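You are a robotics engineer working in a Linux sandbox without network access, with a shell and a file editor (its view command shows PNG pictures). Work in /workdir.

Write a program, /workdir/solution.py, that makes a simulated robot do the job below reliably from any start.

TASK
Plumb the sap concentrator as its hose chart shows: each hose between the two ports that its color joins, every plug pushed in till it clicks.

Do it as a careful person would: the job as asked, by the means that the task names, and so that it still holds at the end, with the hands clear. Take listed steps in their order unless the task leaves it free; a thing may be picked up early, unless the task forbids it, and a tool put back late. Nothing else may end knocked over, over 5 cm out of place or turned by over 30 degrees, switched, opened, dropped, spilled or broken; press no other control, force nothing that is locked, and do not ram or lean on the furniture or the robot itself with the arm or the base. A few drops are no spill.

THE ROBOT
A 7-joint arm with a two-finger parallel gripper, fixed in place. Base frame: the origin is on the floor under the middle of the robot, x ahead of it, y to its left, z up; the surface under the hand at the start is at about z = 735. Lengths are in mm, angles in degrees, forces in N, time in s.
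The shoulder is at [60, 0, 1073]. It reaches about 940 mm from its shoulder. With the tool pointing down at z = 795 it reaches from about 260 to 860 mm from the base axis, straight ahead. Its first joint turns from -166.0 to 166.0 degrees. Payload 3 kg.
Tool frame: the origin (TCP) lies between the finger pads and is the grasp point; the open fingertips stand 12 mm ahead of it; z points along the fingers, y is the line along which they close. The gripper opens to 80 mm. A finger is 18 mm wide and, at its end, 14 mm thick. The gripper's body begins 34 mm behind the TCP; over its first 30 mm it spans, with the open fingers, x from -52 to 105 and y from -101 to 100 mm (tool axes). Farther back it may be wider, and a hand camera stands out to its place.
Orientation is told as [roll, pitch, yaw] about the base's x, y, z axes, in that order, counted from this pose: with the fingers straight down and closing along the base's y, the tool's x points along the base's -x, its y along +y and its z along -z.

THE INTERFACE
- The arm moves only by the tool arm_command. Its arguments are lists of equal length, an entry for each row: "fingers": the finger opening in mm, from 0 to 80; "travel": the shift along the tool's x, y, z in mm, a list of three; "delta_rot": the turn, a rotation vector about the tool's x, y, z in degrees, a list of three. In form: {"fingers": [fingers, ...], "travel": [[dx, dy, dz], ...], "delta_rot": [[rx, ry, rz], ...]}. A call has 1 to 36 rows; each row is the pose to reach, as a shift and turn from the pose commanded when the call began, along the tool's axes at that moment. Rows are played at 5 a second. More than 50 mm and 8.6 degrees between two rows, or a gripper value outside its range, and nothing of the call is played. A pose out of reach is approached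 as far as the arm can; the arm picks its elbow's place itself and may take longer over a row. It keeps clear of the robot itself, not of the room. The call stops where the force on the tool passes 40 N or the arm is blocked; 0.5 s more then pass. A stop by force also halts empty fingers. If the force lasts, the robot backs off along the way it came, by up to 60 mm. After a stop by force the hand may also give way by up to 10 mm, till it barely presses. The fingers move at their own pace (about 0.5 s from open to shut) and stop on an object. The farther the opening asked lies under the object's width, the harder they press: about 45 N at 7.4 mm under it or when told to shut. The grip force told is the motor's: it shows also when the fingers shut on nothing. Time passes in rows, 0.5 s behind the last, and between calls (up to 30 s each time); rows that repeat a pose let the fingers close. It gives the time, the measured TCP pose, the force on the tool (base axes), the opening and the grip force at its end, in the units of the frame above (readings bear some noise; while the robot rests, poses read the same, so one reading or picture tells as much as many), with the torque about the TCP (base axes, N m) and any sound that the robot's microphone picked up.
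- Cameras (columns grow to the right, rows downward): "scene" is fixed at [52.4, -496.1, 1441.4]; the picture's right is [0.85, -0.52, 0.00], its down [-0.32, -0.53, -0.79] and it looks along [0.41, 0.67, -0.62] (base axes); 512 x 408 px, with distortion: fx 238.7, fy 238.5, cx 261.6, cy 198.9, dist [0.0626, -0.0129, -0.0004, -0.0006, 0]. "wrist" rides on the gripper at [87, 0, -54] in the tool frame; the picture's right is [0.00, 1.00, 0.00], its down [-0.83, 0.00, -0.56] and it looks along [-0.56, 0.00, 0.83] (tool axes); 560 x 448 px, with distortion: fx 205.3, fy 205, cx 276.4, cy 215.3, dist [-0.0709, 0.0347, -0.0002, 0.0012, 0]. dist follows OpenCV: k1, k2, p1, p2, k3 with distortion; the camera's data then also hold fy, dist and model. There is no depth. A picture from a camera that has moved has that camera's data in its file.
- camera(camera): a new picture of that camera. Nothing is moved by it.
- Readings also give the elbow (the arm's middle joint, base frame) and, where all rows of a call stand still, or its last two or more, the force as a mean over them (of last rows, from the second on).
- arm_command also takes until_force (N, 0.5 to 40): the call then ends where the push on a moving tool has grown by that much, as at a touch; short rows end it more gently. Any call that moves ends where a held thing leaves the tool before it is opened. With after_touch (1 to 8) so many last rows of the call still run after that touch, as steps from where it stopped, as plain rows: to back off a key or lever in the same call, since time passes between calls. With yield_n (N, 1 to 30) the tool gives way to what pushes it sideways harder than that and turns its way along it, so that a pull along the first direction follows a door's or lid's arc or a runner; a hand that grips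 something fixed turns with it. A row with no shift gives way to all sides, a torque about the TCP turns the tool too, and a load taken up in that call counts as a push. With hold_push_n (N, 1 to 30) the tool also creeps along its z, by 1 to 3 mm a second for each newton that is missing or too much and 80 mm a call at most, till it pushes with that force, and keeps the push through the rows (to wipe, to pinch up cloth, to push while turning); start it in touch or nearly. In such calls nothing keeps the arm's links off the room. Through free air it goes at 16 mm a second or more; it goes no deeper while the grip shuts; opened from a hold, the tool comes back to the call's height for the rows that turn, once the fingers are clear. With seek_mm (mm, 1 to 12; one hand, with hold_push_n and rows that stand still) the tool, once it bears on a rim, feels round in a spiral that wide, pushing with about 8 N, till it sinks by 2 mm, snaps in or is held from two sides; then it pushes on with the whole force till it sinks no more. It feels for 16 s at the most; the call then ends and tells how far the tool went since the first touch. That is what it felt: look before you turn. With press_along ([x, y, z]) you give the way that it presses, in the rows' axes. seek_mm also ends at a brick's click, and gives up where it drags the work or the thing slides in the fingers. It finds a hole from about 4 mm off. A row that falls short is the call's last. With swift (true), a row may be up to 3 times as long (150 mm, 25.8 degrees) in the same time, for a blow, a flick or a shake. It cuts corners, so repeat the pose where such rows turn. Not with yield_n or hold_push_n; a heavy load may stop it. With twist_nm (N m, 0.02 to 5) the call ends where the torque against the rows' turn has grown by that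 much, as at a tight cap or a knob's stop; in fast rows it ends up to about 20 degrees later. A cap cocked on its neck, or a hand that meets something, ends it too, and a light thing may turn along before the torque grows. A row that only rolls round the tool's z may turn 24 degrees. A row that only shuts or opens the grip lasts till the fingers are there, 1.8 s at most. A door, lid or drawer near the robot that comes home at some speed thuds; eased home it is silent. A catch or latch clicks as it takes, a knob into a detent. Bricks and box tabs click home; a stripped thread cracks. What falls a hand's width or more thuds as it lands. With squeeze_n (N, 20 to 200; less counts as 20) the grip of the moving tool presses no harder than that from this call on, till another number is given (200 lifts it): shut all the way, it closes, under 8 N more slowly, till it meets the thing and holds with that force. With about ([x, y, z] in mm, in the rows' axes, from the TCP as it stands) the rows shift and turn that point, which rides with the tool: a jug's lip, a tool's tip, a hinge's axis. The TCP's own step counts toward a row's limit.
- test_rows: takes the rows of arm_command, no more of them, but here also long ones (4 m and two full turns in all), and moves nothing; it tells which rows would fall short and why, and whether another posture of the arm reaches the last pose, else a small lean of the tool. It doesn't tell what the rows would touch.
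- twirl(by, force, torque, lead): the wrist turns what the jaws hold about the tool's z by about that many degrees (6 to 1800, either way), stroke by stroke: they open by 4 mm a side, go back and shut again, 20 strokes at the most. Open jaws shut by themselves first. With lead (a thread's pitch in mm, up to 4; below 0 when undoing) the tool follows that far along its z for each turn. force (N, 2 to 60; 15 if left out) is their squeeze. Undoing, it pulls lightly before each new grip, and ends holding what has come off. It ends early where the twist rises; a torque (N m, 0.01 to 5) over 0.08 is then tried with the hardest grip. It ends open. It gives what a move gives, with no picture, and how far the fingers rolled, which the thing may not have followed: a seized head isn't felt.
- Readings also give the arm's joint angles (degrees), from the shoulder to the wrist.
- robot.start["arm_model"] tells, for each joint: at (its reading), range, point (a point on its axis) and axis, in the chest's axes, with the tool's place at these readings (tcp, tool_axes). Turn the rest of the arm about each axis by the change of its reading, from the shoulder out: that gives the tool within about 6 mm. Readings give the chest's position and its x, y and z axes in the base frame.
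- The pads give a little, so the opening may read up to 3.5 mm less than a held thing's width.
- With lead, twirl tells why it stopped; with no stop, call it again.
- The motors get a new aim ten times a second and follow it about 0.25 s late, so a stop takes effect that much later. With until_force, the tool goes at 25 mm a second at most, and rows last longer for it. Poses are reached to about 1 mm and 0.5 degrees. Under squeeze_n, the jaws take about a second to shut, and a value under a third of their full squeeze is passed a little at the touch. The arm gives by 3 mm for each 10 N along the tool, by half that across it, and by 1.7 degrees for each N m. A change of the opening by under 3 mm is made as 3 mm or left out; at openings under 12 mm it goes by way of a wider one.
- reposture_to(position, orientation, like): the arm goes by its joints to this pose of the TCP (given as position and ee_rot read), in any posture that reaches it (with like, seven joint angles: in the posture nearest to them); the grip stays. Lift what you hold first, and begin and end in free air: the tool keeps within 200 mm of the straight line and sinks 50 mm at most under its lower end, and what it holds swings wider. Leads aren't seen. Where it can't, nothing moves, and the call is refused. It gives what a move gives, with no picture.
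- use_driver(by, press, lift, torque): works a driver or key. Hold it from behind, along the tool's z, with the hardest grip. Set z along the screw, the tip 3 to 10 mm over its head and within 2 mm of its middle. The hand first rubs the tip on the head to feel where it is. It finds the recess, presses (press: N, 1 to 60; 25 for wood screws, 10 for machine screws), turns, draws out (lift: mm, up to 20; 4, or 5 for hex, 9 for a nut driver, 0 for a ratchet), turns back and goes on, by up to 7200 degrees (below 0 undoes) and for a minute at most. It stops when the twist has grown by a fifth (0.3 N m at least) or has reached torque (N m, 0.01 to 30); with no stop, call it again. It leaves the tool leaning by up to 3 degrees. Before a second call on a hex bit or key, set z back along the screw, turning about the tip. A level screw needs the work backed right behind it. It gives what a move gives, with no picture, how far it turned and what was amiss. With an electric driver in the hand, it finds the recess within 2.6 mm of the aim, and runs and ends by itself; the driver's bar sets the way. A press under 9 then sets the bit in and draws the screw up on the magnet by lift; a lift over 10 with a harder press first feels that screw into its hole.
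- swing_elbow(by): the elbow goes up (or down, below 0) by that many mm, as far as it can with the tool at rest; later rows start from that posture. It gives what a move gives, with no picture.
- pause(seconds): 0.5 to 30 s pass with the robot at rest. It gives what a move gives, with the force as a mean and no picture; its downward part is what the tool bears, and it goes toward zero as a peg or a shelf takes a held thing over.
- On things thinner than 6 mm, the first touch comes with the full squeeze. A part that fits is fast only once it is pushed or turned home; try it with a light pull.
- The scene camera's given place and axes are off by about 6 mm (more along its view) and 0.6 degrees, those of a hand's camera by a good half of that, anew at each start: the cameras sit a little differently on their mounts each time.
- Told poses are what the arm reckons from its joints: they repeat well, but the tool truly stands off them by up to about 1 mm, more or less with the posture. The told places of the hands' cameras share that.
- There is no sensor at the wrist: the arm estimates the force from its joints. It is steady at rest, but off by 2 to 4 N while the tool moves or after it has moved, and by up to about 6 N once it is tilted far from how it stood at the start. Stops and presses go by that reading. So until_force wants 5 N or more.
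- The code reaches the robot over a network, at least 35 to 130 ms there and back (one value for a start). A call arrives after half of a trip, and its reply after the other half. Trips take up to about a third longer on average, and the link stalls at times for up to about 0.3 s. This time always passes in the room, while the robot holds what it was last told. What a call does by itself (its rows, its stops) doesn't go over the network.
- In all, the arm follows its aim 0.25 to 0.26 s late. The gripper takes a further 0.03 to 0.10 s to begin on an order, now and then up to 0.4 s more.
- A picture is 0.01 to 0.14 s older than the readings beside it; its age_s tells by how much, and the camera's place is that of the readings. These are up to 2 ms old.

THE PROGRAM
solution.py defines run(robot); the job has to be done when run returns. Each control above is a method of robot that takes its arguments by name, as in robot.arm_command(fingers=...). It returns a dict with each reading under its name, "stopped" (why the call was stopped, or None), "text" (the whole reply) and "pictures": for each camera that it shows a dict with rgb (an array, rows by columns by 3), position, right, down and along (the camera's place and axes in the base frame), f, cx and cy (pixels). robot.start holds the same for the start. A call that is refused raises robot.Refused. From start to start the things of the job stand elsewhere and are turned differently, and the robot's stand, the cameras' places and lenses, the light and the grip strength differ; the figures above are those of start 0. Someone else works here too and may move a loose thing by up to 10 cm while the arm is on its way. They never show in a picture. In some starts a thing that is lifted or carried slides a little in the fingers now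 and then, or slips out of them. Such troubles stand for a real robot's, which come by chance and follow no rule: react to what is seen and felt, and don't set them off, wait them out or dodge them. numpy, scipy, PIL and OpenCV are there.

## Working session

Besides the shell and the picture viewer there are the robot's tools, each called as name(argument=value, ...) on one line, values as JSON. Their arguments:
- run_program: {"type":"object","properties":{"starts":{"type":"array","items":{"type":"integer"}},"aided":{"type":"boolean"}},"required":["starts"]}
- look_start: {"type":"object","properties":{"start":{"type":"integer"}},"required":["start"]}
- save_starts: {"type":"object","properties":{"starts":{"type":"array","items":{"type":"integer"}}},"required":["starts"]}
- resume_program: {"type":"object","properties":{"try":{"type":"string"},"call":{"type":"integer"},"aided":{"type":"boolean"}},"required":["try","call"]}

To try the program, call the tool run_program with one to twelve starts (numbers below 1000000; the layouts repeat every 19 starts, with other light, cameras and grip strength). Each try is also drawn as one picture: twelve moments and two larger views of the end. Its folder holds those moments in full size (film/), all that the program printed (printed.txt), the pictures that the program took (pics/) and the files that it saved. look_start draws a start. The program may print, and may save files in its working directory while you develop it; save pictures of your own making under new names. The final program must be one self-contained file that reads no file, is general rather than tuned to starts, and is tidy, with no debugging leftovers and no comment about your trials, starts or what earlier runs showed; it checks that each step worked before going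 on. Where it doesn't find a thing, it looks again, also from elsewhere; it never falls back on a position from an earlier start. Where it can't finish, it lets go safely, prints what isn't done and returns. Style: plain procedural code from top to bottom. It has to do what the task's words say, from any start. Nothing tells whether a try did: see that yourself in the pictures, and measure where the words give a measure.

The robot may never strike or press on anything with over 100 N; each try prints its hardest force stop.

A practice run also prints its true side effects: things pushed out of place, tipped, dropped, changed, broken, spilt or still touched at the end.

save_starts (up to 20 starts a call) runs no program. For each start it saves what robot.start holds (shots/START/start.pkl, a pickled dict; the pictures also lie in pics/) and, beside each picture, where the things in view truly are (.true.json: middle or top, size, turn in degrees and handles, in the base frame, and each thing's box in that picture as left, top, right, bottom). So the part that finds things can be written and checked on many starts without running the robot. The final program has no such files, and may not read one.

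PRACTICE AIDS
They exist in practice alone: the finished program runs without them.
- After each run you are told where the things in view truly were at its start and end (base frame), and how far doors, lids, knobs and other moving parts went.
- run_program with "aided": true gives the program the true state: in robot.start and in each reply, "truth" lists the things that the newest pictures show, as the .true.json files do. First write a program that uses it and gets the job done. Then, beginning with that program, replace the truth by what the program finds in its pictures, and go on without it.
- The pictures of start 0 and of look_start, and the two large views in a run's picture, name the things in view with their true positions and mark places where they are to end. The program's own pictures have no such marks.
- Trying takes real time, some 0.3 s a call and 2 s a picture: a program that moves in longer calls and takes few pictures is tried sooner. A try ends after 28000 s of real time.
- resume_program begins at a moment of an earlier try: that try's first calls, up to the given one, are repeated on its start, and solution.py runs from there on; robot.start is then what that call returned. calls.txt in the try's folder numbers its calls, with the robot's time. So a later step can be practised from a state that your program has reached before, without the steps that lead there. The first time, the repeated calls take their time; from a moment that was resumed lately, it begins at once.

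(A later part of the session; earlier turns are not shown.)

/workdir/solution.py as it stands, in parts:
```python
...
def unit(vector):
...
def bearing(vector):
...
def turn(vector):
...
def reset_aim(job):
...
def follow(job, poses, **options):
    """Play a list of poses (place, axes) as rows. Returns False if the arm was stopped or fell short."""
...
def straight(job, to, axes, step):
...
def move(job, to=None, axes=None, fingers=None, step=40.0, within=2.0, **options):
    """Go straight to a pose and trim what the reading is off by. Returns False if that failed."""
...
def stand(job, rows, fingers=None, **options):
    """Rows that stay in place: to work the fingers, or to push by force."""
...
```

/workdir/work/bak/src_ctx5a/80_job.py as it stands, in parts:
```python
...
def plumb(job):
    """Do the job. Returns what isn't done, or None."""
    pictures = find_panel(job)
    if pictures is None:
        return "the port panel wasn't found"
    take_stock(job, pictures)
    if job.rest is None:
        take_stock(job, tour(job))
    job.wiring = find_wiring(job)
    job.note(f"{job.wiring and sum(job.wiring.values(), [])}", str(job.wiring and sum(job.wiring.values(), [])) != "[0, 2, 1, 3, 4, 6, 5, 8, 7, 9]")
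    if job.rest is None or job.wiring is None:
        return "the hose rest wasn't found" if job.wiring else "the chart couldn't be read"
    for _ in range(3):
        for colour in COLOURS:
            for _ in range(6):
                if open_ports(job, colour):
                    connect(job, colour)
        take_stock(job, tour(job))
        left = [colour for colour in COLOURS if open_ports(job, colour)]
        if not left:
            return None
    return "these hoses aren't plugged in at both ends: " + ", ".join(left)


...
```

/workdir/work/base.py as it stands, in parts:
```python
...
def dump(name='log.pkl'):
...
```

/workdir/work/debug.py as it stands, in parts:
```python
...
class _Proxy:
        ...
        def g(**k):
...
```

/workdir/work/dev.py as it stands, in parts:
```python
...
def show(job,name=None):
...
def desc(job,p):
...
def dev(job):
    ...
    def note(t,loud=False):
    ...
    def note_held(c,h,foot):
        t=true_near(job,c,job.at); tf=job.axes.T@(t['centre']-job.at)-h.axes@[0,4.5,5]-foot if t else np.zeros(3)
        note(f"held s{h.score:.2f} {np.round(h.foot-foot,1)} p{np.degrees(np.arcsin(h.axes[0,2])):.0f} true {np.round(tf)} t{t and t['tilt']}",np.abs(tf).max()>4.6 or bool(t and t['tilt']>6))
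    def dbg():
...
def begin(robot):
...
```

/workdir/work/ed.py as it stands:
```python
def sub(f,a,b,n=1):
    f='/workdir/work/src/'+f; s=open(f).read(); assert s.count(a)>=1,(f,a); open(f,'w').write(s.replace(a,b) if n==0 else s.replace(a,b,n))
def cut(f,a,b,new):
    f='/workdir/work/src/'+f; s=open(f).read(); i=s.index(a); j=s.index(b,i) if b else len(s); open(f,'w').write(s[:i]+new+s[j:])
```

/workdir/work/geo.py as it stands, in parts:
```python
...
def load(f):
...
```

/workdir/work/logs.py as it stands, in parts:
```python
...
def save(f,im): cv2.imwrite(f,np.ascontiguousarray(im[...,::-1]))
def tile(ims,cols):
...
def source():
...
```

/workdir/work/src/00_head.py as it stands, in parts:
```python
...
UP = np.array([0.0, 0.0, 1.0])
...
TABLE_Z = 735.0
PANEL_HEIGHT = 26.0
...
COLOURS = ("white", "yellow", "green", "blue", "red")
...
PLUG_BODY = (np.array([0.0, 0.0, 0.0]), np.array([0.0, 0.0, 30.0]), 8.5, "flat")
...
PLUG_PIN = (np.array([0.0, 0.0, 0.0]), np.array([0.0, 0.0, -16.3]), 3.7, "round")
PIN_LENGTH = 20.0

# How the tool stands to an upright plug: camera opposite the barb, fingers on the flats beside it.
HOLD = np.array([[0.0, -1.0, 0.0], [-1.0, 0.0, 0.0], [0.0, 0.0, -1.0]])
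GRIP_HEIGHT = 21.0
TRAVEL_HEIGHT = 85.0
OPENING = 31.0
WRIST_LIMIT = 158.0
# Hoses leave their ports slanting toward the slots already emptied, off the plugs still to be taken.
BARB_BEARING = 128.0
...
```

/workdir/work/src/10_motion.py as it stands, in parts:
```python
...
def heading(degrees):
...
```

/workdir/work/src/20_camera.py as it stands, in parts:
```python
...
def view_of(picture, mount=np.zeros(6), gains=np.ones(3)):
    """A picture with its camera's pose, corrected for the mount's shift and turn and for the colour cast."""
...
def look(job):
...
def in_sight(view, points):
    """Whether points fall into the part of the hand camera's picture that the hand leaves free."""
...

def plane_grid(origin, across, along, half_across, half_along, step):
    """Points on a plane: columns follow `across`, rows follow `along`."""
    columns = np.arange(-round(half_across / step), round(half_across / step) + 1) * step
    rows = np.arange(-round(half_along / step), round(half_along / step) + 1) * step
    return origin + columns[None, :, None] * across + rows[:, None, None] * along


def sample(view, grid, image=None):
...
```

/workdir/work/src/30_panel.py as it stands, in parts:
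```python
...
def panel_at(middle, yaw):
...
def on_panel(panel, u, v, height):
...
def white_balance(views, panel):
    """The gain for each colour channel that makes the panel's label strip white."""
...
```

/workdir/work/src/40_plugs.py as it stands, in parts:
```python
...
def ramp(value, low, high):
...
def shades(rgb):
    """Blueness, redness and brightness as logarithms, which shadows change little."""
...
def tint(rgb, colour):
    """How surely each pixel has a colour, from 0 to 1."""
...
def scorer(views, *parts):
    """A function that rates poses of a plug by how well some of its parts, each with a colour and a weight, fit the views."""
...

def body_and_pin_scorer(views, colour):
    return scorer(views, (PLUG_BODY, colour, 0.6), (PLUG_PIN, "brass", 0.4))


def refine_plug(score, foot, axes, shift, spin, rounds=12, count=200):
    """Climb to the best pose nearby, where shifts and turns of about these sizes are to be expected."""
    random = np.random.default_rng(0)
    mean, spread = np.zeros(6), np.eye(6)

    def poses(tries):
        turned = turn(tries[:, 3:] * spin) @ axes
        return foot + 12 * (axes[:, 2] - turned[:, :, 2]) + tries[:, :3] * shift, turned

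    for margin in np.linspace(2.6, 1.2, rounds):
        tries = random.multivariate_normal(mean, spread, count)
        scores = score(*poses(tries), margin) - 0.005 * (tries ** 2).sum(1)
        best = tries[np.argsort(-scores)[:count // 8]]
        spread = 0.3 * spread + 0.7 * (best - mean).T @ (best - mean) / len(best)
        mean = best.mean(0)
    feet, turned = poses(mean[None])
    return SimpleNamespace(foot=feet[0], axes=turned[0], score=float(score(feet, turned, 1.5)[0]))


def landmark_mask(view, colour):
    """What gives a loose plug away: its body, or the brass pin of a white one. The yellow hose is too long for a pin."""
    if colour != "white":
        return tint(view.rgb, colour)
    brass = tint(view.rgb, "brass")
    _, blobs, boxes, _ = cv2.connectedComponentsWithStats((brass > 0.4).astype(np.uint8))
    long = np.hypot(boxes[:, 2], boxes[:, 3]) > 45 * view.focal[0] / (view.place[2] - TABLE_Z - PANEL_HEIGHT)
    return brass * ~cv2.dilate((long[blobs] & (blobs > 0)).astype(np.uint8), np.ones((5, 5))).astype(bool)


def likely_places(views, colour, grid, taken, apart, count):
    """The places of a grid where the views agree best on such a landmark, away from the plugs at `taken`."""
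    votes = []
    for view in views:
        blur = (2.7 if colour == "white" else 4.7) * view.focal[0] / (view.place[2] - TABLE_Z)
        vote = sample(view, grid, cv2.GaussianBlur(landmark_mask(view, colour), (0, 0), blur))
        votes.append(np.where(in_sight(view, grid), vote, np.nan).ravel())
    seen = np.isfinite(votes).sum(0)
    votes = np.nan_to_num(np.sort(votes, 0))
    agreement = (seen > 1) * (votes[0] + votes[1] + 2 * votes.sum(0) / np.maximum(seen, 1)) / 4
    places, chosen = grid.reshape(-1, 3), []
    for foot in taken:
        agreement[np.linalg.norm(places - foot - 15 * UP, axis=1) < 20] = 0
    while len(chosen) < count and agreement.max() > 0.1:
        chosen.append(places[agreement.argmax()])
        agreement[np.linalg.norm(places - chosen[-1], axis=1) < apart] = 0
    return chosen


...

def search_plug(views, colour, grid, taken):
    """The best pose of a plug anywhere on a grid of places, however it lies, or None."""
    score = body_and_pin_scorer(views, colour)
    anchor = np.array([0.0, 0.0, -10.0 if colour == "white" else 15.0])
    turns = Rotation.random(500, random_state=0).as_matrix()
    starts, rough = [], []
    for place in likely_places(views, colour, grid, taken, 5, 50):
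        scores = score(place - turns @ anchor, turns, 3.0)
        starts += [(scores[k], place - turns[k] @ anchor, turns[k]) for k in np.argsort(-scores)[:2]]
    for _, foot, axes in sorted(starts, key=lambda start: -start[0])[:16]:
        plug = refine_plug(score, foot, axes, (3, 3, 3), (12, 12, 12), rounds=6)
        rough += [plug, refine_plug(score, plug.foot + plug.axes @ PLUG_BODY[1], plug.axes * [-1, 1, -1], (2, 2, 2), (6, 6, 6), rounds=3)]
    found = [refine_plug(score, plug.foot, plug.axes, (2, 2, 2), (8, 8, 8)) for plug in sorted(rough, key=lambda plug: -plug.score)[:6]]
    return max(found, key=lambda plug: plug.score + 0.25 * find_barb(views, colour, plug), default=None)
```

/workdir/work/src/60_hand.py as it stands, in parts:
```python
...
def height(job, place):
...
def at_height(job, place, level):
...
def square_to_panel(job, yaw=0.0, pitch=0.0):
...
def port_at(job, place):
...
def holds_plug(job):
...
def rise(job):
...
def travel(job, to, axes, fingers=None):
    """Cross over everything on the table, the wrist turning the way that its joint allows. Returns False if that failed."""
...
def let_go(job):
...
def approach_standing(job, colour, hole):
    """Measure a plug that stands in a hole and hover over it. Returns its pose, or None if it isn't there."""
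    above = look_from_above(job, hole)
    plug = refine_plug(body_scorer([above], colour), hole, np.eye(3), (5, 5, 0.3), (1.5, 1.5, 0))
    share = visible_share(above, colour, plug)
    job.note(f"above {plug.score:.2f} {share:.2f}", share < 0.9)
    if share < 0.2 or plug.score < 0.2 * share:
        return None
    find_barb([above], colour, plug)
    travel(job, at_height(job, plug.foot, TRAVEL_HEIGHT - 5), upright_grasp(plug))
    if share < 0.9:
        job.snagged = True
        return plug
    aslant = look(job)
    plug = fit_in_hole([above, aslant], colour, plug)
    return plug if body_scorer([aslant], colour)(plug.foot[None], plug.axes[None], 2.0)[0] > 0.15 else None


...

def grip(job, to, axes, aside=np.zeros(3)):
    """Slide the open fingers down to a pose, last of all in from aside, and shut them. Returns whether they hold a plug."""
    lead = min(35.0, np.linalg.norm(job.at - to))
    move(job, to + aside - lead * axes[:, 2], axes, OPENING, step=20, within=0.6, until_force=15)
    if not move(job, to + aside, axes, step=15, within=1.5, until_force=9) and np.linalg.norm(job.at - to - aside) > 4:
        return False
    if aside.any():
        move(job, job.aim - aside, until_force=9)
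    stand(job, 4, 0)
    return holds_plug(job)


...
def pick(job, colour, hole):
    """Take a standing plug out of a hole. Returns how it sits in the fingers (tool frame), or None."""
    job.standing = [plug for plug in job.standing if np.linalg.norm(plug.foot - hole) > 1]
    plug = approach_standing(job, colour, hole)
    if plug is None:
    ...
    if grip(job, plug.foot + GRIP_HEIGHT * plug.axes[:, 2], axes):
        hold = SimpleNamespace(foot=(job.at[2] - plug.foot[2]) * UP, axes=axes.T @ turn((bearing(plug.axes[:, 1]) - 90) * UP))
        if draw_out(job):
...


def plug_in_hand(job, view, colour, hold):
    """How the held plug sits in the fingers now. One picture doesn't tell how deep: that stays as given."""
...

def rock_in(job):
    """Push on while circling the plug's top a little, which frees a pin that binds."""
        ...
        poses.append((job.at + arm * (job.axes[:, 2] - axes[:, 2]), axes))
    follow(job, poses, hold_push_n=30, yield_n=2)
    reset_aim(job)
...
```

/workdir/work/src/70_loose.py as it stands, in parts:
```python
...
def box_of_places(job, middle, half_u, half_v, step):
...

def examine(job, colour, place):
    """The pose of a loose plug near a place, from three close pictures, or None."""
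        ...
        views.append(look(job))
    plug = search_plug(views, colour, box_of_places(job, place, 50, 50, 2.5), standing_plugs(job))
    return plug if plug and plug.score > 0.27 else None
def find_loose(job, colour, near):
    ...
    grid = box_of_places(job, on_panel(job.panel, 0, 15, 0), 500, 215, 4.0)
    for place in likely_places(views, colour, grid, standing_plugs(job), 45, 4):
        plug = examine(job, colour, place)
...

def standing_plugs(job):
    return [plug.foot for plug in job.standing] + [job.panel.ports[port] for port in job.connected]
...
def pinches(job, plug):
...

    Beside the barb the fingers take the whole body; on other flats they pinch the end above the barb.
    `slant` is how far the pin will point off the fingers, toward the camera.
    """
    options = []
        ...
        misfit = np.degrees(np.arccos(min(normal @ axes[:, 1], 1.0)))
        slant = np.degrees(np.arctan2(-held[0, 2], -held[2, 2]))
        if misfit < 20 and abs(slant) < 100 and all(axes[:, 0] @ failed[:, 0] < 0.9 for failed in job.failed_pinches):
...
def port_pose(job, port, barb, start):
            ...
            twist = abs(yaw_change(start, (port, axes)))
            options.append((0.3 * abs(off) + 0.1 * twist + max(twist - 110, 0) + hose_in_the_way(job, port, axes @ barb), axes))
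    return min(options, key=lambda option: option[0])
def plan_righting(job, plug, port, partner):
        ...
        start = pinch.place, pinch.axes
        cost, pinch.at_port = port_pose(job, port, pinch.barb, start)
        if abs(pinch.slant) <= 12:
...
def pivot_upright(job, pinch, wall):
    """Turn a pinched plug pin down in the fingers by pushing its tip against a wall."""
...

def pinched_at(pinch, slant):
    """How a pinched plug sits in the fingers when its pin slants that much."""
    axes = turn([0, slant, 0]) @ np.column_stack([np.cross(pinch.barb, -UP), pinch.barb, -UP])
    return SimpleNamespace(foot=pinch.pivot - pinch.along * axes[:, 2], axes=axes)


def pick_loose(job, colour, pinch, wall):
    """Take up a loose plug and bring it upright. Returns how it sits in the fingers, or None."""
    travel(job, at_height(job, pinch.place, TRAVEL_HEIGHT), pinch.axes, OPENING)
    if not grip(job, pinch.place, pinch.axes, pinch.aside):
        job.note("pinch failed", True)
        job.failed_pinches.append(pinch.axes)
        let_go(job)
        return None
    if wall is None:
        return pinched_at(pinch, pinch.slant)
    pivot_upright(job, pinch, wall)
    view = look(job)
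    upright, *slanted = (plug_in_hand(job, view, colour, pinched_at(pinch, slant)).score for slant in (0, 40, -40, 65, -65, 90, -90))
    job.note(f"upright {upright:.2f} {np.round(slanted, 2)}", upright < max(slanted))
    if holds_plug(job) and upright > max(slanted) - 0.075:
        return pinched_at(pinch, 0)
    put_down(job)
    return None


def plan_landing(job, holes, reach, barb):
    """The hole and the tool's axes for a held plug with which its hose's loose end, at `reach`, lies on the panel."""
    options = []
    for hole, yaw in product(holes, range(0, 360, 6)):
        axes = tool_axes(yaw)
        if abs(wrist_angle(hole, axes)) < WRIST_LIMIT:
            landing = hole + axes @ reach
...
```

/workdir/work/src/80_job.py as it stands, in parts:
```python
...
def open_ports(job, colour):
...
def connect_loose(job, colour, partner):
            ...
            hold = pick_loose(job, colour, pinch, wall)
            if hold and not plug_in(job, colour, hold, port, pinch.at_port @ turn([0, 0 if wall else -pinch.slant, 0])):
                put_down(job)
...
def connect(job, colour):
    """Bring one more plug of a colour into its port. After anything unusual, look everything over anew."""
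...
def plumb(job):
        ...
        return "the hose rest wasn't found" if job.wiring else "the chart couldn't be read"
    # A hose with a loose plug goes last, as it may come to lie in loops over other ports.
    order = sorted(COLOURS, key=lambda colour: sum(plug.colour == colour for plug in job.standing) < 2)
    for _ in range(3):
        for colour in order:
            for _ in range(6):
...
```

```bash
cd /workdir/work; cat > mkover.py <<'E'
import sys,os,re; sys.path.insert(0,'/workdir/work')
from draw import *
exec(source()); out=[]
for d in sorted(glob.glob('/workdir/runs/0[1-9]*_start*')):
    run=os.path.basename(d)
    if int(run[:3])<19 or not os.path.exists(d+'/notes.txt') or not os.path.exists(d+'/log.pkl'): continue
    N=open(d+'/notes.txt').read().split('\n')
    if not re.match(r'1\d stock',N[0]) or not any('loose white' in n for n in N): continue
    L=pickle.load(open(d+'/log.pkl','rb')); c=L[0][1]
    Pn=panel_at(c['middle'],c['yaw']); n0=int(N[0].split()[0])
    cams=[i for i,(n,k,r) in enumerate(L) if n=='camera']; pic=lambda i: L[i][2]['pictures']['wrist']
    gains=white_balance([view_of(pic(i),c['mount']) for i in [i for i in cams if i<=n0][-6:]],Pn)
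    high=[i for i in cams if 'position' in L[i-1][2] and abs(L[i-1][2]['position'][2]-Pn.middle[2]-170)<4]
    last=None
    for k in range(0,len(high)-5,6):
        I=high[k:k+6]; T={}
        for i in I:
            for t in L[i][2].get('truth',[]):
                if 'plug' in t['name']: T[tuple(np.round(np.array(t['centre'])/8))]=t
        loose=[t for t in T.values() if t['name'].startswith('white') and (t['tilt']>8 or abs(t['centre'][2]-766)>3)]
        taken=[np.array(t['centre'])-5*UP for t in T.values() if t['tilt']<8 and abs(t['centre'][2]-766)<=3]
        if not loose or (last is not None and np.linalg.norm(np.array(loose[0]['centre'])-last)<5): continue
        last=np.array(loose[0]['centre'])
        out.append(dict(run=run,i=I[0],pics=[pic(i) for i in I],mount=c['mount'],gains=gains,middle=c['middle'],yaw=c['yaw'],truth=loose[0],taken=taken))
pickle.dump(out,open('over.pkl','wb')); print(len(out))
E
python3 mkover.py; cat > b14.py <<'E'
import sys,os,re; sys.path.insert(0,'/workdir/work')
from draw import *
exec(source()); g=globals(); ims=[]
old=landmark_mask
def body_mask(view,colour):
    light=shades(view.rgb)[2]
    scale=view.focal[0]/(view.place[2]-TABLE_Z-PANEL_HEIGHT)
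    thick,wide=(cv2.morphologyEx(light,cv2.MORPH_OPEN,cv2.getStructuringElement(cv2.MORPH_ELLIPSE,(2*round(r*scale)+1,)*2)) for r in (5,13))
    return (tint(view.rgb,'white')*ramp(thick-wide,0.05,0.4)).astype(np.float32)
for p in pickle.load(open('over.pkl','rb')):
    V=[view_of(x,p['mount'],p['gains']) for x in p['pics']]; Pn=panel_at(p['middle'],p['yaw']); job=SimpleNamespace(panel=Pn); t=p['truth']
    grid=box_of_places(job,on_panel(Pn,0,15,0),500,215,4.0); res=[]
    for m in (old,body_mask):
        g['landmark_mask']=m
        res.append([int(np.linalg.norm(x-t['centre'])) for x in likely_places(V,'white',grid,p['taken'],45,5)])
    d=np.array(t['centre'])-Pn.middle
    print(p['run'],p['i'],np.round([d@Pn.u,d@Pn.v,d[2]]),t['tilt'],res)
    if len(ims)<12 and p['run'][:3]>'020': ims+=[V[0].rgb[:290],cv2.cvtColor((255*body_mask(V[0],0)).astype(np.uint8),cv2.COLOR_GRAY2RGB)[:290]]
save('g.png',cv2.resize(tile(ims,4),None,fx=.6,fy=.6,interpolation=cv2.INTER_AREA))
E
python3 b14.py
```

```text
30
019_start1 16 [-422.   81.  -18.] 90 [[19], [593, 637, 224, 187, 312]]
019_start14 16 [-330.   41.  -17.] 90 [[14, 168], [498, 7, 569, 346, 499]]
019_start14 70 [-396.   85.  -16.] 90 [[16, 43], [325, 536, 385, 292, 445]]
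019_start4 16 [-334.   74.  -16.] 76 [[19], [506, 167, 252, 155, 496]]
019_start4 71 [-392.   69.  -14.] 86 [[13], [333, 379, 299, 387, 528]]
019_start4 173 [-221.   13.   16.] 68 [[18], [11, 399, 242, 425, 284]]
020_start14 17 [-330.   41.  -17.] 90 [[14, 168], [498, 7, 569, 508, 392]]
020_start14 70 [-237.  -54.   12.] 90 [[16], [396, 257, 466, 341, 291]]
020_start4 16 [-334.   74.  -16.] 76 [[19], [506, 551, 263, 503, 386]]
020_start4 71 [-241.  -42.    9.] 82 [[14, 134], [397, 27, 246, 270, 441]]
021_start33 19 [-329.   40.  -17.] 90 [[14, 167], [490, 7, 507, 393, 180]]
021_start33 72 [-235.  -54.   12.] 90 [[16, 141], [391, 465, 276, 372, 440]]
021_start39 19 [-422.   81.  -18.] 90 [[20, 334], [604, 215, 591, 175, 305]]
021_start39 70 [-248.  -52.    9.] 90 [[17, 277], [267, 420, 275, 288, 379]]
021_start39 147 [-251.  -62.    9.] 90 [[15, 287], [280, 424, 488, 297, 289]]
021_start39 193 [-390.    3.   -2.] 131 [[15, 309, 309], [560, 245, 305, 244, 418]]
021_start42 19 [-334.   72.  -16.] 76 [[17, 170], [509, 168, 549, 159, 547]]
021_start42 74 [-244.  -46.    9.] 82 [[16, 138], [399, 160, 264, 32, 265]]
028_start33 190 [-332.   34.  -18.] 90 [[16], [496, 9, 259, 190, 198]]
028_start33 261 [-247.  -52.   12.] 90 [[14, 104], [411, 106, 391, 279, 275]]
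028_start33 316 [-218.   35.    8.] 75 [[], [391, 10, 216, 194, 351]]
028_start39 186 [-421.   81.  -18.] 90 [[19, 47], [592, 215, 312, 573, 631]]
028_start39 250 [-416.   76.  -18.] 90 [[17, 47], [587, 219, 552, 302, 380]]
028_start39 309 [-276.   44.  -15.] 90 [[13], [9, 449, 504, 484, 287]]
028_start39 357 [-171.  -75.   -1.] 20 [[], [327, 404, 294, 430, 340]]
028_start42 186 [-334.   73.  -15.] 76 [[15], [505, 167, 476, 162, 545]]
028_start42 260 [-255.  -37.   11.] 77 [[18, 74, 97], [585, 279, 272, 534, 511]]
028_start42 328 [-284.  -12.    9.] 77 [[15], [230, 228, 613, 537, 288]]
028_start42 388 [-129.   17.   10.] 41 [[77, 109], [2, 292, 397, 253, 391]]
028_start42 597 [-138.   23.    9.] 43 [[100, 67], [6, 281, 406, 191, 386]]
```

View /workdir/work/g.png

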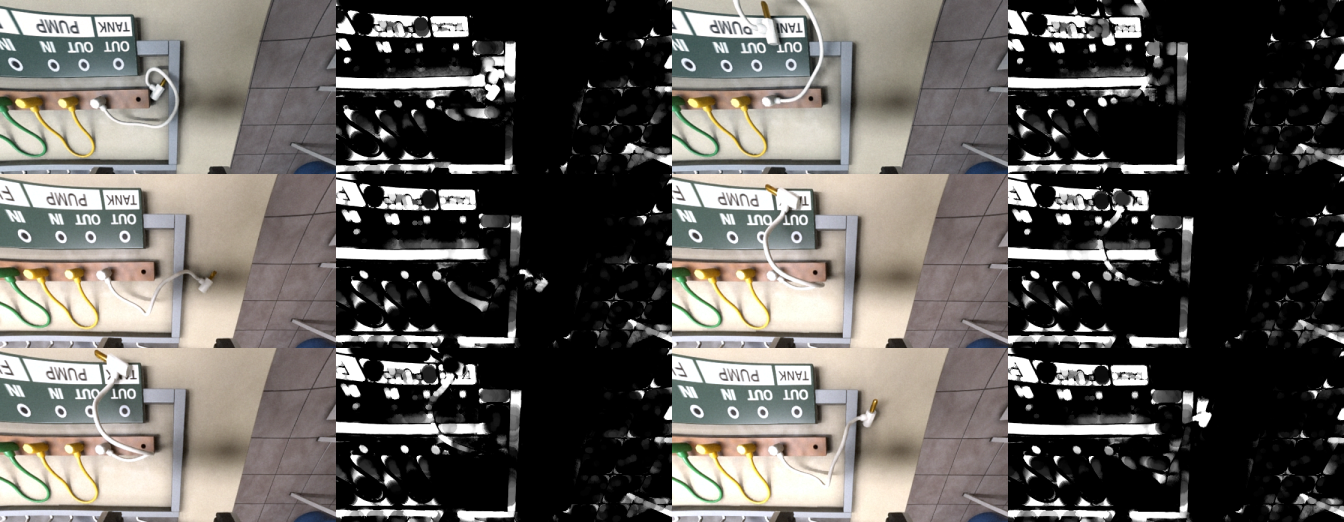

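```bash
cd /workdir/work; python3 - <<'E'
import re
s=open('b14.py').read()
a=s.index('def body_mask'); b=s.index('for p in pickle')
s=s[:a]+'''def mk(L,lo,hi,r0):
  def body_mask(view,colour):
    light=shades(view.rgb)[2]
    scale=view.focal[0]/(view.place[2]-TABLE_Z-PANEL_HEIGHT)
    disc=lambda r: cv2.getStructuringElement(cv2.MORPH_ELLIPSE,(2*round(r*scale)+1,)*2)
    thick=cv2.morphologyEx(light,cv2.MORPH_OPEN,disc(r0))
    n=round(L*scale)
    lines=[cv2.line(np.zeros((2*n+1,)*2,np.uint8),np.rint(n+n*heading(a)[:2]).astype(int).tolist(),np.rint(n-n*heading(a)[:2]).astype(int).tolist(),1) for a in range(0,180,10)]
    wide=np.max([cv2.morphologyEx(thick,cv2.MORPH_OPEN,l) for l in lines],0)
    return (tint(view.rgb,'white')*ramp(thick-wide,lo,hi)).astype(np.float32)
  return body_mask
body_mask=mk(25,.05,.5,5)
'''+s[b:]
s=s.replace("for m in (old,body_mask)","for m in (body_mask,mk(25,.05,1,6),mk(22,.1,1.0,4))").replace("45,5)]","45,4)]").replace("if len(ims)<12 and p['run'][:3]>'020'","if p['i']>300")
open('b14.py','w').write(s)
E
python3 b14.py
```

```text
019_start1 16 [-422.   81.  -18.] 90 [[635, 583, 609, 486], [583, 616, 646, 616], [624, 517, 656, 486]]
019_start14 16 [-330.   41.  -17.] 90 [[9, 526, 484, 512], [481, 513, 9, 549], [533, 9, 419, 491]]
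019_start14 70 [-396.   85.  -16.] 90 [[492, 428, 547, 497], [425, 492, 497, 225], [492, 555, 433, 522]]
019_start4 16 [-334.   74.  -16.] 76 [[547, 496, 522, 400], [496, 529, 559, 528], [532, 430, 567, 503]]
019_start4 71 [-392.   69.  -14.] 86 [[484, 493, 394, 468], [398, 493, 461, 497], [484, 407, 547, 514]]
019_start4 173 [-221.   13.   16.] 68 [[18, 242, 201, 300], [18, 244, 287, 399], [21, 308, 372, 252]]
020_start14 17 [-330.   41.  -17.] 90 [[537, 484, 9, 515], [481, 518, 9, 549], [537, 11, 419, 503]]
020_start14 70 [-237.  -54.   12.] 90 [[441, 380, 413, 285], [376, 413, 454, 409], [441, 322, 410, 404]]
020_start4 16 [-334.   74.  -16.] 76 [[547, 496, 526, 400], [496, 528, 563, 520], [536, 430, 400, 568]]
020_start4 71 [-241.  -42.    9.] 82 [[418, 385, 458, 417], [385, 422, 458, 425], [429, 325, 471, 385]]
021_start33 19 [-329.   40.  -17.] 90 [[9, 479, 516, 245], [479, 512, 9, 231], [11, 418, 558, 523]]
021_start33 72 [-235.  -54.   12.] 90 [[416, 375, 131, 316], [375, 412, 115, 239], [316, 466, 430, 368]]
021_start39 19 [-422.   81.  -18.] 90 [[454, 518, 482, 506], [501, 429, 586, 460], [521, 579, 607, 462]]
021_start39 70 [-248.  -52.    9.] 90 [[255, 332, 420, 484], [313, 231, 471, 402], [332, 447, 396, 268]]
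021_start39 147 [-251.  -62.    9.] 90 [[259, 337, 296, 452], [452, 497, 410, 317], [337, 440, 401, 476]]
021_start39 193 [-390.    3.   -2.] 131 [[406, 475, 437, 591], [591, 512, 459, 403], [475, 539, 586, 414]]
021_start42 19 [-334.   72.  -16.] 76 [[547, 494, 426, 516], [543, 492, 520, 248], [532, 426, 566, 118]]
021_start42 74 [-244.  -46.    9.] 82 [[448, 407, 324, 372], [444, 383, 413, 328], [431, 328, 469, 376]]
028_start33 190 [-332.   34.  -18.] 90 [[9, 481, 518, 246], [478, 7, 523, 232], [7, 420, 524, 468]]
028_start33 261 [-247.  -52.   12.] 90 [[411, 110, 230, 284], [411, 239, 312, 340], [396, 312, 340, 110]]
028_start33 316 [-218.   35.    8.] 75 [[10, 395, 244, 300], [391, 288, 221, 317], [10, 371, 304, 260]]
028_start39 186 [-421.   81.  -18.] 90 [[623, 582, 516, 485], [578, 611, 646, 599], [619, 516, 659, 187]]
028_start39 250 [-416.   76.  -18.] 90 [[617, 583, 507, 546], [572, 614, 609, 644], [610, 510, 644, 180]]
028_start39 309 [-276.   44.  -15.] 90 [[474, 9, 432, 337], [429, 461, 9, 497], [474, 9, 71, 371]]
028_start39 357 [-171.  -75.   -1.] 20 [[366, 319, 259, 377], [315, 352, 390, 358], [366, 260, 109, 323]]
028_start42 186 [-334.   73.  -15.] 76 [[546, 512, 426, 480], [491, 523, 558, 515], [531, 426, 118, 566]]
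028_start42 260 [-255.  -37.   11.] 77 [[511, 19, 455, 415], [515, 419, 19, 463], [507, 451, 50, 339]]
028_start42 328 [-284.  -12.    9.] 77 [[544, 9, 480, 446], [544, 6, 446, 480], [536, 480, 77, 22]]
028_start42 388 [-129.   17.   10.] 41 [[391, 20, 328, 297], [293, 391, 323, 20], [384, 332, 145, 90]]
028_start42 597 [-138.   23.    9.] 43 [[401, 21, 342, 308], [401, 307, 346, 317], [393, 337, 138, 85]]<string>:335: RuntimeWarning: overflow encountered in divide
```

View /workdir/work/g.png

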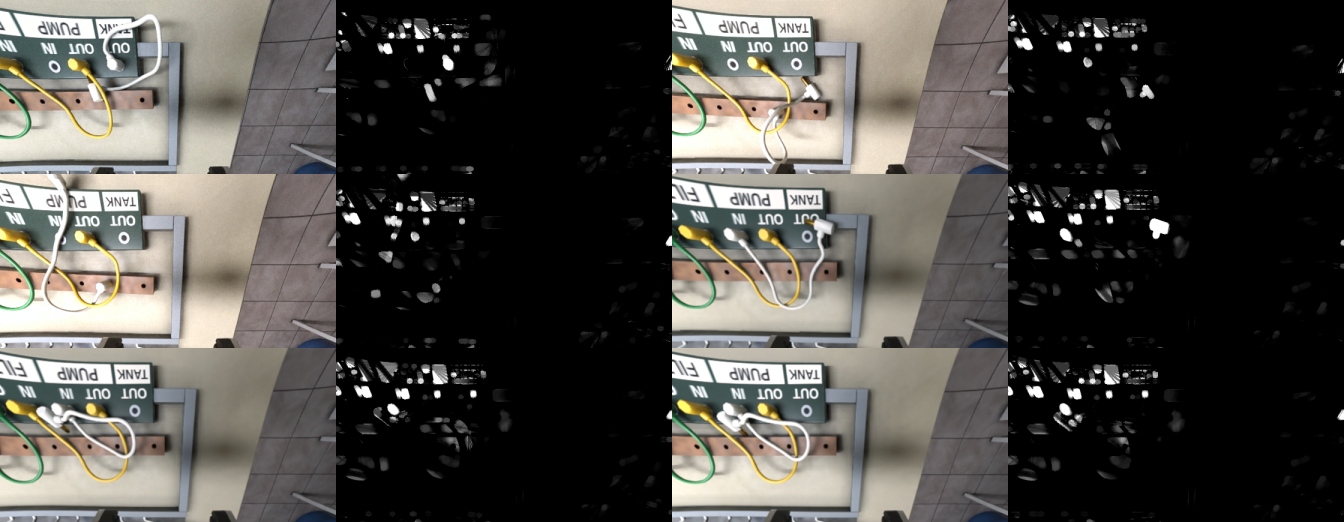

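```bash
cd /workdir/work; cp -r src bak/src_028; cat > p1.py <<'E'
from ed import *
sub('00_head.py','PIN_LENGTH = 20.0\n','''PIN_LENGTH = 20.0
HOSE_LENGTH = 320.0
# What shows of a plug between the fingers.
HELD_BODY = (np.array([0.0, 0.0, 0.5]), np.array([0.0, 0.0, 28.7]), 8.1, "flat")
HELD_PIN = (np.array([0.0, 0.0, -7.0]), np.array([0.0, 0.0, -15.5]), 3.4, "round")
''')
sub('00_head.py','OPENING = 31.0\n','OPENING = 31.0\nAJAR = 21.0\n')
cut('40_plugs.py','def body_and_pin_scorer','def refine_plug','')
cut('40_plugs.py','def landmark_mask','    seen = np.isfinite(votes)','''def pin_mask(view):
    """Where brass shows. The yellow hose is too long for a pin."""
    brass = tint(view.rgb, "brass")
    _, blobs, boxes, _ = cv2.connectedComponentsWithStats((brass > 0.4).astype(np.uint8))
    long = np.hypot(boxes[:, 2], boxes[:, 3]) > 45 * pixels_per_mm(view)
    return brass * ~cv2.dilate((long[blobs] & (blobs > 0)).astype(np.uint8), np.ones((5, 5))).astype(bool)


def pale_body_mask(view):
    """Where something white is about as thick as a plug."""
    discs = [cv2.getStructuringElement(cv2.MORPH_ELLIPSE, (2 * round(radius * pixels_per_mm(view)) + 1,) * 2) for radius in (5, 13)]
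    thick, too_thick = (cv2.morphologyEx(shades(view.rgb)[2], cv2.MORPH_OPEN, disc) for disc in discs)
    return tint(view.rgb, "white") * ramp(thick - too_thick, 0.05, 0.4)


def landmarks(colour):
    """What gives a loose plug away, the surest first: how to mask it, how large it is and how high on the plug."""
    if colour == "white":
        return [SimpleNamespace(mask=pin_mask, size=2.7, level=-10.0), SimpleNamespace(mask=pale_body_mask, size=4.7, level=15.0)]
    return [SimpleNamespace(mask=lambda view: tint(view.rgb, colour), size=4.7, level=15.0)]


def likely_places(views, landmark, grid, taken, apart, count):
    """The places of a grid where the views agree best on a landmark, away from the plugs at `taken`."""
    votes = []
    for view in views:
        blur = landmark.size * view.focal[0] / (view.place[2] - TABLE_Z)
        vote = sample(view, grid, cv2.GaussianBlur(landmark.mask(view), (0, 0), blur))
        votes.append(np.where(in_sight(view, grid), vote, np.nan).ravel())
''')
sub('40_plugs.py','''def search_plug(views, colour, grid, taken):''','''def search_plug(views, colour, landmark, grid, taken):''')
sub('40_plugs.py','''    score = body_and_pin_scorer(views, colour)
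    anchor = np.array([0.0, 0.0, -10.0 if colour == "white" else 15.0])
''','''    score = scorer(views, (PLUG_BODY, colour, 0.6), (PLUG_PIN, "brass", 0.4))
    anchor = landmark.level * UP
''')
sub('40_plugs.py','likely_places(views, colour, grid, taken, 5, 50)','likely_places(views, landmark, grid, taken, 5, 50)')
sub('20_camera.py','def plane_grid','''def pixels_per_mm(view):
    return view.focal[0] / (view.place[2] - TABLE_Z - PANEL_HEIGHT)


def plane_grid''')
sub('70_loose.py','def examine(job, colour, place)','def examine(job, colour, landmark, place)')
sub('70_loose.py','search_plug(views, colour, box','search_plug(views, colour, landmark, box')
cut('70_loose.py','    for place in likely_places','def standing_plugs','''    for landmark in landmarks(colour):
        places = likely_places(views, landmark, grid, standing_plugs(job), 45, 12)
        for place in [place for place in places if np.linalg.norm(place - near) < HOSE_LENGTH][:4]:
            plug = examine(job, colour, landmark, place)
            job.note(f"loose {colour} {desc(job, plug)}", True)
            if plug:
                yield plug


''')
# standing plugs
sub('60_hand.py','''    if share < 0.2 or plug.score < 0.2 * share:
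''','''    if share < (0.2 if port_at(job, hole) is None else 0.9) or plug.score < 0.2 * share:
''')
sub('60_hand.py','''    if aside.any():
        move(job, job.aim - aside, until_force=9)
    stand(job, 4, 0)
    return holds_plug(job)
''','''    return slide_and_shut(job, -aside)
''')
sub('60_hand.py','def grip(job','''def slide_and_shut(job, shift):
    """Shut the fingers, after sliding them along the plug with little play. Returns whether they hold it."""
    if shift.any():
        stand(job, 3, AJAR)
        move(job, job.aim + shift, until_force=9)
    stand(job, 4, 0)
    return holds_plug(job)


def grip(job''')
sub('60_hand.py','''axes=axes.T @ turn((bearing(plug.axes[:, 1]) - 90) * UP))''','''axes=axes.T @ turn((bearing(plug.axes[:, 1]) - 90) * UP), sure=True)''')
cut('60_hand.py','def plug_in_hand','def rock_in','''def plug_in_hand(job, colour, hold):
    """How the held plug sits in the fingers now. A picture doesn't tell how deep: that stays as given."""
    score = scorer([look(job)], (HELD_BODY, colour, 0.6), (HELD_PIN, "brass", 0.4))
    return refine_plug(lambda feet, axes, margin: score(job.at + feet @ job.axes.T, job.axes @ axes, margin),
                       hold.foot, hold.axes, (4, 1.5, 0), (0.5, 2 if hold.sure else 7, 0))


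def slant_of(axes):
    """How far the pin of a plug with these axes in the tool frame points off the fingers, toward the camera."""
    return np.degrees(np.arctan2(-axes[0, 2], -axes[2, 2]))


def tip_of(plug):
    return plug.foot - PIN_LENGTH * plug.axes[:, 2]


def pin_depth(job, hold):
    """How far the held plug's pin reaches below the top of the panel and the rest."""
    return -height(job, job.at + job.axes @ tip_of(hold))


def feel_depth(job, hold, spot, axes):
    """Touch a spot on the panel or the rest with the pin, and so correct how far the plug stands out of the fingers."""
    touch = spot - axes @ tip_of(hold)
    if not (move(job, touch + 22 * UP, axes, step=20, until_force=9) and follow(job, straight(job, touch - 12 * UP, axes, 1.5), until_force=6)):
        hold.foot = hold.foot - pin_depth(job, hold) * UP
    rise(job)


def downward(job):
    return (job.aim_axes.T @ -UP).tolist()


def find_hole(job, colour, hold, hole, axes):
    """Carry the held plug to a hole and feel its pin in. Returns whether it went in."""
    job.clicked = False
    if not travel(job, at_height(job, hole, TRAVEL_HEIGHT), axes):
        job.note("snag", True)
        return False
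    for side in (13, -13, 13, -13):
        if holds_plug(job) and not hold.sure:
            feel_depth(job, hold, hole + side * axes[:, 1], axes)
        if not holds_plug(job):
            break
        seen = plug_in_hand(job, colour, hold)
        job.note_held(colour, seen, hold.foot)
        slant = slant_of(seen.axes)
        plumb_axes = axes @ turn([0, -np.clip(slant - np.clip(slant, -4, 4), -12, 12), 0])
        touch = hole - plumb_axes @ tip_of(seen)
        move(job, touch + 20 * UP, plumb_axes, step=20, within=0.5)
        if move(job, touch + 3 * UP, step=10, within=0.5, until_force=7) and holds_plug(job):
            stand(job, 2, hold_push_n=10 if port_at(job, hole) is None else 30, seek_mm=4, press_along=downward(job))
            if job.clicked or pin_depth(job, seen) > PIN_LENGTH + 8:
                return job.clicked
            if "it sank" in job.reply["text"] or pin_depth(job, seen) > 4:
                return True
        job.note("missed", True)
        hold.sure = False
        reset_aim(job)
        rise(job)
    job.note("lost", True)
    return False


''')
sub('60_hand.py','follow(job, poses, hold_push_n=30, yield_n=2)','follow(job, poses, hold_push_n=30, yield_n=2, press_along=downward(job))')
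sub('70_loose.py','slant = np.degrees(np.arctan2(-held[0, 2], -held[2, 2]))','slant = slant_of(held)')
sub('70_loose.py','''    Beside the barb the fingers take the whole body; on other flats they pinch the end above the barb.
    `slant` is how far the pin will point off the fingers, toward the camera.
''','''    Beside the barb the fingers take the whole body; on other flats they pinch the end above the barb.
''')
sub('70_loose.py','0.3 * abs(off) + 0.1 * twist + max(twist - 110, 0) + hose','0.6 * abs(off) + 0.1 * twist + 0.4 * max(twist - 110, 0) + hose')
cut('70_loose.py','def pinched_at','def plan_landing','''def pinched_at(pinch, slant):
    """How a pinched plug sits in the fingers when its pin slants that much."""
    axes = turn([0, slant, 0]) @ np.column_stack([np.cross(pinch.barb, -UP), pinch.barb, -UP])
    return SimpleNamespace(foot=pinch.pivot - pinch.along * axes[:, 2], axes=axes, sure=False)


def take_up_slack(job, colour, pinch):
    """If the fingers have shoved a lying plug along, follow it. Only with its pin toward the camera does that show."""
    planned = pinched_at(pinch, pinch.slant)
    for _ in range(2):
        slack = plug_in_hand(job, colour, planned).foot[0] - planned.foot[0]
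        job.note(f"slack {slack:.1f}", slack > 2)
        if slack < 2 or not slide_and_shut(job, -slack * unit(pinch.aside)):
            break


def pick_loose(job, colour, pinch, wall):
    """Take up a loose plug and bring it about upright. Returns how it sits in the fingers, or None."""
    travel(job, at_height(job, pinch.place, TRAVEL_HEIGHT), pinch.axes, OPENING)
    if grip(job, pinch.place, pinch.axes, pinch.aside) and pinch.aside.any() and pinch.slant > 30:
        take_up_slack(job, colour, pinch)
    if not holds_plug(job):
        job.note("pinch failed", True)
        job.failed_pinches.append(pinch.axes)
        let_go(job)
        return None
    if wall:
        pivot_upright(job, pinch, wall)
    return pinched_at(pinch, 0 if wall else pinch.slant)


''')
sub('80_job.py','pinch.at_port @ turn([0, 0 if wall else -pinch.slant, 0])','pinch.at_port')
cut('80_job.py','    # A hose with a loose','    for _ in range(3):','')
sub('80_job.py','for colour in order:','for colour in COLOURS:')
E
python3 p1.py; python3 - <<'E'
s=open('/workdir/work/dev.py').read()
s=s.replace("""p{np.degrees(np.arcsin(h.axes[0,2])):.0f} true""","""p{slant_of(h.axes):.0f} z{foot[2]:.0f} true""").replace("np.abs(tf).max()>4.6 or bool(t and t['tilt']>6)","bool(t and (np.abs(tf).max()>4.6 or t['tilt']>6)) or abs(foot[2]-21)>3")
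open('/workdir/work/dev.py','w').write(s)
E
cat > e14.py <<'E'
def run(robot):
    job=begin(robot); P=job.panel
    c=[c for c in COLOURS if sum(p.colour==c for p in job.standing)==1][0]
    for c in [c]+['yellow']*(c=='white'):
        for _ in range(6):
            if open_ports(job,c): connect(job,c)
    travel(job,on_panel(P,np.sign(job.wiring[c][0]-3)*310,80,160),square_to_panel(job,0,12),80); job.note(f'end {job.connected}',True); look(job)
E
./mk.sh work/e14.py; python3 -m pyflakes ../solution.py 2>&1 | head
```

```text
python3.13: No module named pyflakes
```

run_program(starts=[33,39,42], aided=true)

```text
start 33: the program ran to its end; ended at 436 s after 257 calls; force stops 1, the hardest at 42 N; side effects: none; picture: runs/031_start33/film.png
truly, at the start (base frame, mm): white hose middle [257.0, 545.0, 768.0]; white hose plug middle [224.0, 533.0, 744.0], turned 100.0 degrees; white hose plug middle [318.0, 477.0, 766.0], turned -20.0 degrees; yellow hose middle [443.0, 468.0, 751.0]; yellow hose plug middle [359.0, 435.0, 766.0], turned -45.0 degrees; yellow hose plug middle [410.0, 384.0, 766.0], turned -45.0 degrees; green hose middle [533.0, 378.0, 751.0]; green hose plug middle [450.0, 345.0, 766.0], turned -45.0 degrees; green hose plug middle [501.0, 294.0, 766.0], turned -45.0 degrees; blue hose middle [624.0, 287.0, 751.0]; blue hose plug middle [540.0, 254.0, 766.0], turned -45.0 degrees; blue hose plug middle [591.0, 203.0, 766.0], turned -45.0 degrees; red hose middle [714.0, 197.0, 751.0]; red hose plug middle [631.0, 164.0, 766.0], turned -45.0 degrees; red hose plug middle [682.0, 113.0, 766.0], turned -45.0 degrees; hose rest middle [472.0, 316.0, 748.0], turned -45.0 degrees
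truly, at the end (base frame, mm): white hose middle [315.0, 409.0, 767.0]; white hose plug middle [327.0, 380.0, 767.0], turned -25.0 degrees; white hose plug middle [240.0, 454.0, 768.0], turned 152.0 degrees; yellow hose middle [357.0, 454.0, 771.0]; yellow hose plug middle [287.0, 418.0, 766.0], turned -7.0 degrees; yellow hose plug middle [369.0, 336.0, 766.0], turned -7.0 degrees; green hose middle [530.0, 379.0, 751.0]; green hose plug middle [444.0, 349.0, 766.0], turned -47.0 degrees; green hose plug middle [495.0, 298.0, 766.0], turned -48.0 degrees; blue hose middle [621.0, 288.0, 751.0]; blue hose plug middle [535.0, 258.0, 766.0], turned -48.0 degrees; blue hose plug middle [585.0, 207.0, 766.0], turned -48.0 degrees; red hose middle [711.0, 197.0, 751.0]; red hose plug middle [625.0, 168.0, 766.0], turned -48.0 degrees; red hose plug middle [676.0, 116.0, 766.0], turned -48.0 degrees; hose rest middle [466.0, 320.0, 748.0], turned -45.0 degrees
33 loose white s0.49 uvh [-330.   40.  -17.] tilt 90 top 55 barb -35 el 13 
73 above 0.69 0.84 
73 not there 
92 loose white s0.44 uvh [-165.  -31.   10.] tilt 89 top 143 barb 52 el 26 
92 plan 173 pinch 85 slant 77 [4. 0. 8.] 24.0 wall (-369, 50, 0) 
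110 held s0.38 [-4.5 -1.3 -0.2] p11 z38 true [-1. -0. -4.] t2 
157 port 0 False d16.8 t=282.5 uvh=[-262.2    1.3   23.9] w=16.6 F=[0.9, -1.2, 4.9] stopped in row 4: the force o
185 held s0.81 [-5.4 -0.8 -0. ] p1 z21 true [-11.  -2.  -6.] t1 
256 end {0, 1, 2, 3}

start 39: the program ran to its end; ended at 718 s after 454 calls; force stops 4, the hardest at 43 N; side effects: none; picture: runs/031_start39/film.png
truly, at the start (base frame, mm): white hose middle [238.0, 668.0, 785.0]; yellow hose middle [407.0, 574.0, 751.0]; yellow hose plug middle [324.0, 542.0, 766.0], turned -45.0 degrees; yellow hose plug middle [375.0, 491.0, 766.0], turned -45.0 degrees; green hose middle [498.0, 484.0, 751.0]; green hose plug middle [414.0, 451.0, 766.0], turned -45.0 degrees; green hose plug middle [465.0, 400.0, 766.0], turned -45.0 degrees; blue hose middle [588.0, 393.0, 751.0]; blue hose plug middle [505.0, 361.0, 766.0], turned -45.0 degrees; blue hose plug middle [556.0, 310.0, 766.0], turned -45.0 degrees; red hose middle [679.0, 303.0, 751.0]; red hose plug middle [595.0, 270.0, 766.0], turned -45.0 degrees; red hose plug middle [646.0, 219.0, 766.0], turned -45.0 degrees
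truly, at the end (base frame, mm): white hose middle [263.0, 555.0, 764.0]; white hose plug middle [208.0, 568.0, 766.0], turned -15.0 degrees; white hose plug middle [289.0, 486.0, 766.0], turned -3.0 degrees; yellow hose middle [321.0, 560.0, 771.0]; yellow hose plug middle [251.0, 524.0, 766.0], turned -7.0 degrees; yellow hose plug middle [334.0, 442.0, 766.0], turned -8.0 degrees; green hose middle [500.0, 485.0, 751.0]; green hose plug middle [417.0, 455.0, 766.0], turned -46.0 degrees; green hose plug middle [467.0, 403.0, 766.0], turned -46.0 degrees; blue hose middle [590.0, 394.0, 751.0]; red hose middle [679.0, 303.0, 751.0]; hose rest middle [439.0, 426.0, 748.0], turned -46.0 degrees
32 loose white s0.68 uvh [-423.   81.  -17.] tilt 88 top 58 barb -33 el 13 
32 plan 185 pinch 81 slant 77 [4.   0.   6.75] 24.0 wall (-369, 80, 0) 
39 pinch failed 
74 loose white s0.58 uvh [-404.   40.  -16.] tilt 87 top 72 barb -20 el 23 
74 plan 301 pinch 92 slant -83 [-4.  0.  8.] 24.0 wall (-210, -68, 90) 
79 pinch failed t=106.7 uvh=[-397.5   67.3   11.6] w=31.4 F=[-0.2, 1.0, 3.0] stopped in row 3: the force o
116 loose white s0.57 uvh [-416.   48.  -17.] tilt 85 top 73 barb -18 el 12 
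116 plan 186 pinch 84 slant 99 [4. 0. 8.] 24.0 wall (-369, -10, 0) 
137 held s0.53 [-1.3 -0.2 -0.1] p-8 z38 true [-3. -0.  0.] t5 
167 pick failed t=244.0 uvh=[-220.6   61.8   42.7] w=31.8 F=[-0.8, -3.7, 3.9] stopped in row 3: the force 
243 missed t=355.0 uvh=[-201.4   -0.3   46. ] w=16.6 F=[-0.7, -1.5, 1.1] stopped in row 3: the force 
251 missed t=370.0 uvh=[-204.2    2.2   47. ] w=16.6 F=[-0.4, -0.9, 3.4] stopped in row 3: the force 
266 port 1 False d21.7 t=410.8 uvh=[-200.4   -1.4   18.5] w=16.6 F=[-2.3, -6.1, 4.7] stopped in row 5: the force 
285 pick yellow s0.61 yaw 42 h7 
301 port 1 False d14.3 t=466.1 uvh=[-201.7   -0.5   25.7] w=16.6 F=[-2.4, -6.1, 7.8] stopped in row 5: the force 
324 loose yellow s0.36 uvh [-205.    4.   10.] tilt 4 top -60 barb 127 el 4 
324 plan 4 pinch 4 slant -4 [0. 0. 0.] 21.0 wall None 
344 port 1 False d16.6 t=537.9 uvh=[-201.9   -0.3   22.7] w=16.6 F=[-0.4, -4.4, 7.4] stopped in row 4: the force 
364 pick yellow s0.63 yaw 39 h7 
377 missed t=577.9 uvh=[-205.7    7.    48.3] w=17.8 F=[-1.5, 0.0, 1.7] stopped in row 3: the force o
384 missed t=591.1 uvh=[-205.9    4.8   48.5] w=17.8 F=[-1.0, -1.8, 2.4] stopped in row 3: the force 
397 port 1 False d18.0 t=637.2 uvh=[-201.1   -0.    24.4] w=16.6 F=[-3.2, -4.9, 8.2] stopped in row 5: the force 
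419 loose yellow s0.38 uvh [-204.    3.   10.] tilt 6 top -45 barb 125 el 6 
419 plan 6 pinch 5 slant -6 [0. 0. 0.] 21.0 wall None 
453 end {0, 1, 2, 3}

start 42: the program ran to its end; ended at 530 s after 297 calls; force stops 1, the hardest at 40 N; side effects: none; picture: runs/031_start42/film.png
truly, at the start (base frame, mm): white hose middle [353.0, 623.0, 751.0]; white hose plug middle [244.0, 630.0, 745.0], turned -160.0 degrees; white hose plug middle [320.0, 545.0, 766.0], turned -50.0 degrees; yellow hose middle [443.0, 539.0, 751.0]; yellow hose plug middle [359.0, 506.0, 766.0], turned -45.0 degrees; yellow hose plug middle [410.0, 455.0, 766.0], turned -45.0 degrees; green hose middle [533.0, 448.0, 751.0]; green hose plug middle [450.0, 415.0, 766.0], turned -45.0 degrees; green hose plug middle [501.0, 365.0, 766.0], turned -45.0 degrees; blue hose middle [624.0, 358.0, 751.0]; blue hose plug middle [540.0, 325.0, 766.0], turned -45.0 degrees; blue hose plug middle [591.0, 274.0, 766.0], turned -45.0 degrees; red hose middle [714.0, 267.0, 751.0]; red hose plug middle [631.0, 234.0, 766.0], turned -45.0 degrees; red hose plug middle [682.0, 184.0, 766.0], turned -45.0 degrees; hose rest middle [472.0, 387.0, 748.0], turned -45.0 degrees
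truly, at the end (base frame, mm): white hose middle [247.0, 538.0, 766.0]; white hose plug middle [325.0, 451.0, 766.0], turned 0.0 degrees; white hose plug middle [243.0, 533.0, 766.0], turned -3.0 degrees; yellow hose middle [358.0, 524.0, 771.0]; yellow hose plug middle [287.0, 489.0, 766.0], turned -8.0 degrees; yellow hose plug middle [369.0, 407.0, 766.0], turned -9.0 degrees; green hose middle [532.0, 448.0, 751.0]; green hose plug middle [448.0, 416.0, 766.0], turned -46.0 degrees; green hose plug middle [499.0, 365.0, 766.0], turned -46.0 degrees; blue hose middle [623.0, 358.0, 751.0]; blue hose plug middle [539.0, 326.0, 766.0], turned -46.0 degrees; blue hose plug middle [590.0, 275.0, 766.0], turned -46.0 degrees; red hose middle [713.0, 267.0, 751.0]; red hose plug middle [629.0, 235.0, 766.0], turned -46.0 degrees; red hose plug middle [680.0, 184.0, 766.0], turned -46.0 degrees; hose rest middle [470.0, 388.0, 748.0], turned -45.0 degrees
35 loose white s0.62 uvh [-335.   73.  -14.] tilt 74 top 98 barb -3 el 35 
73 above 0.93 0.78 
73 not there 
91 loose white s0.60 uvh [-157.  -22.   10.] tilt 72 top -128 barb 143 el -2 
91 plan 144 pinch 49 slant 48 [4.  0.  5.5] 24.0 wall (-150, -68, 90) 
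100 slack 6.4 
104 slack 9.1 
120 held s0.43 [-2.8  0.  -0.1] p-8 z34 true [-7. -0. -0.] t17 
123 missed 
129 held s0.40 [-6.1 -1.2 -0. ] p1 z30 true [-12.  -0.   1.] t31 
139 port 2 False d29.0 t=262.6 uvh=[-136.7    9.7   21.1] w=15.6 F=[-0.3, 2.3, 1.8] stopped in row 5: the force o
172 loose white s0.54 uvh [-170.  -41.   12.] tilt 69 top -125 barb 142 el 6 
172 plan 144 pinch 51 slant -45 [-3.99102889  0.          5.5       ] 24.0 wall (-180, -68, 90) 
189 held s0.51 [ 3.9  0.6 -0. ] p-5 z34 true [ 4.  0. -0.] t1 
222 held s0.42 [12.2  0.  -0. ] p2 z20 true [4. 2. 8.] t14 
225 missed t=395.5 uvh=[-270.8   10.7   49.7] w=16.3 F=[1.6, 1.5, 1.7] stopped in row 3: the force on
230 held s0.50 [ 5.6 -0.5 -0. ] p0 z30 true [ 4.  1. -1.] t13 
254 held s0.58 [16.2 -0.5 -0. ] p0 z21 true [ 0.  1. 18.] t11 
258 missed t=454.5 uvh=[-94.8  12.6  57.8] w=15.2 F=[0.4, 1.3, 1.2] stopped in row 2: the force on th
263 held s0.77 [ 6.6 -0.3 -0. ] p-3 z38 true [0. 0. 1.] t13 
296 end {0, 1, 2, 3}
```

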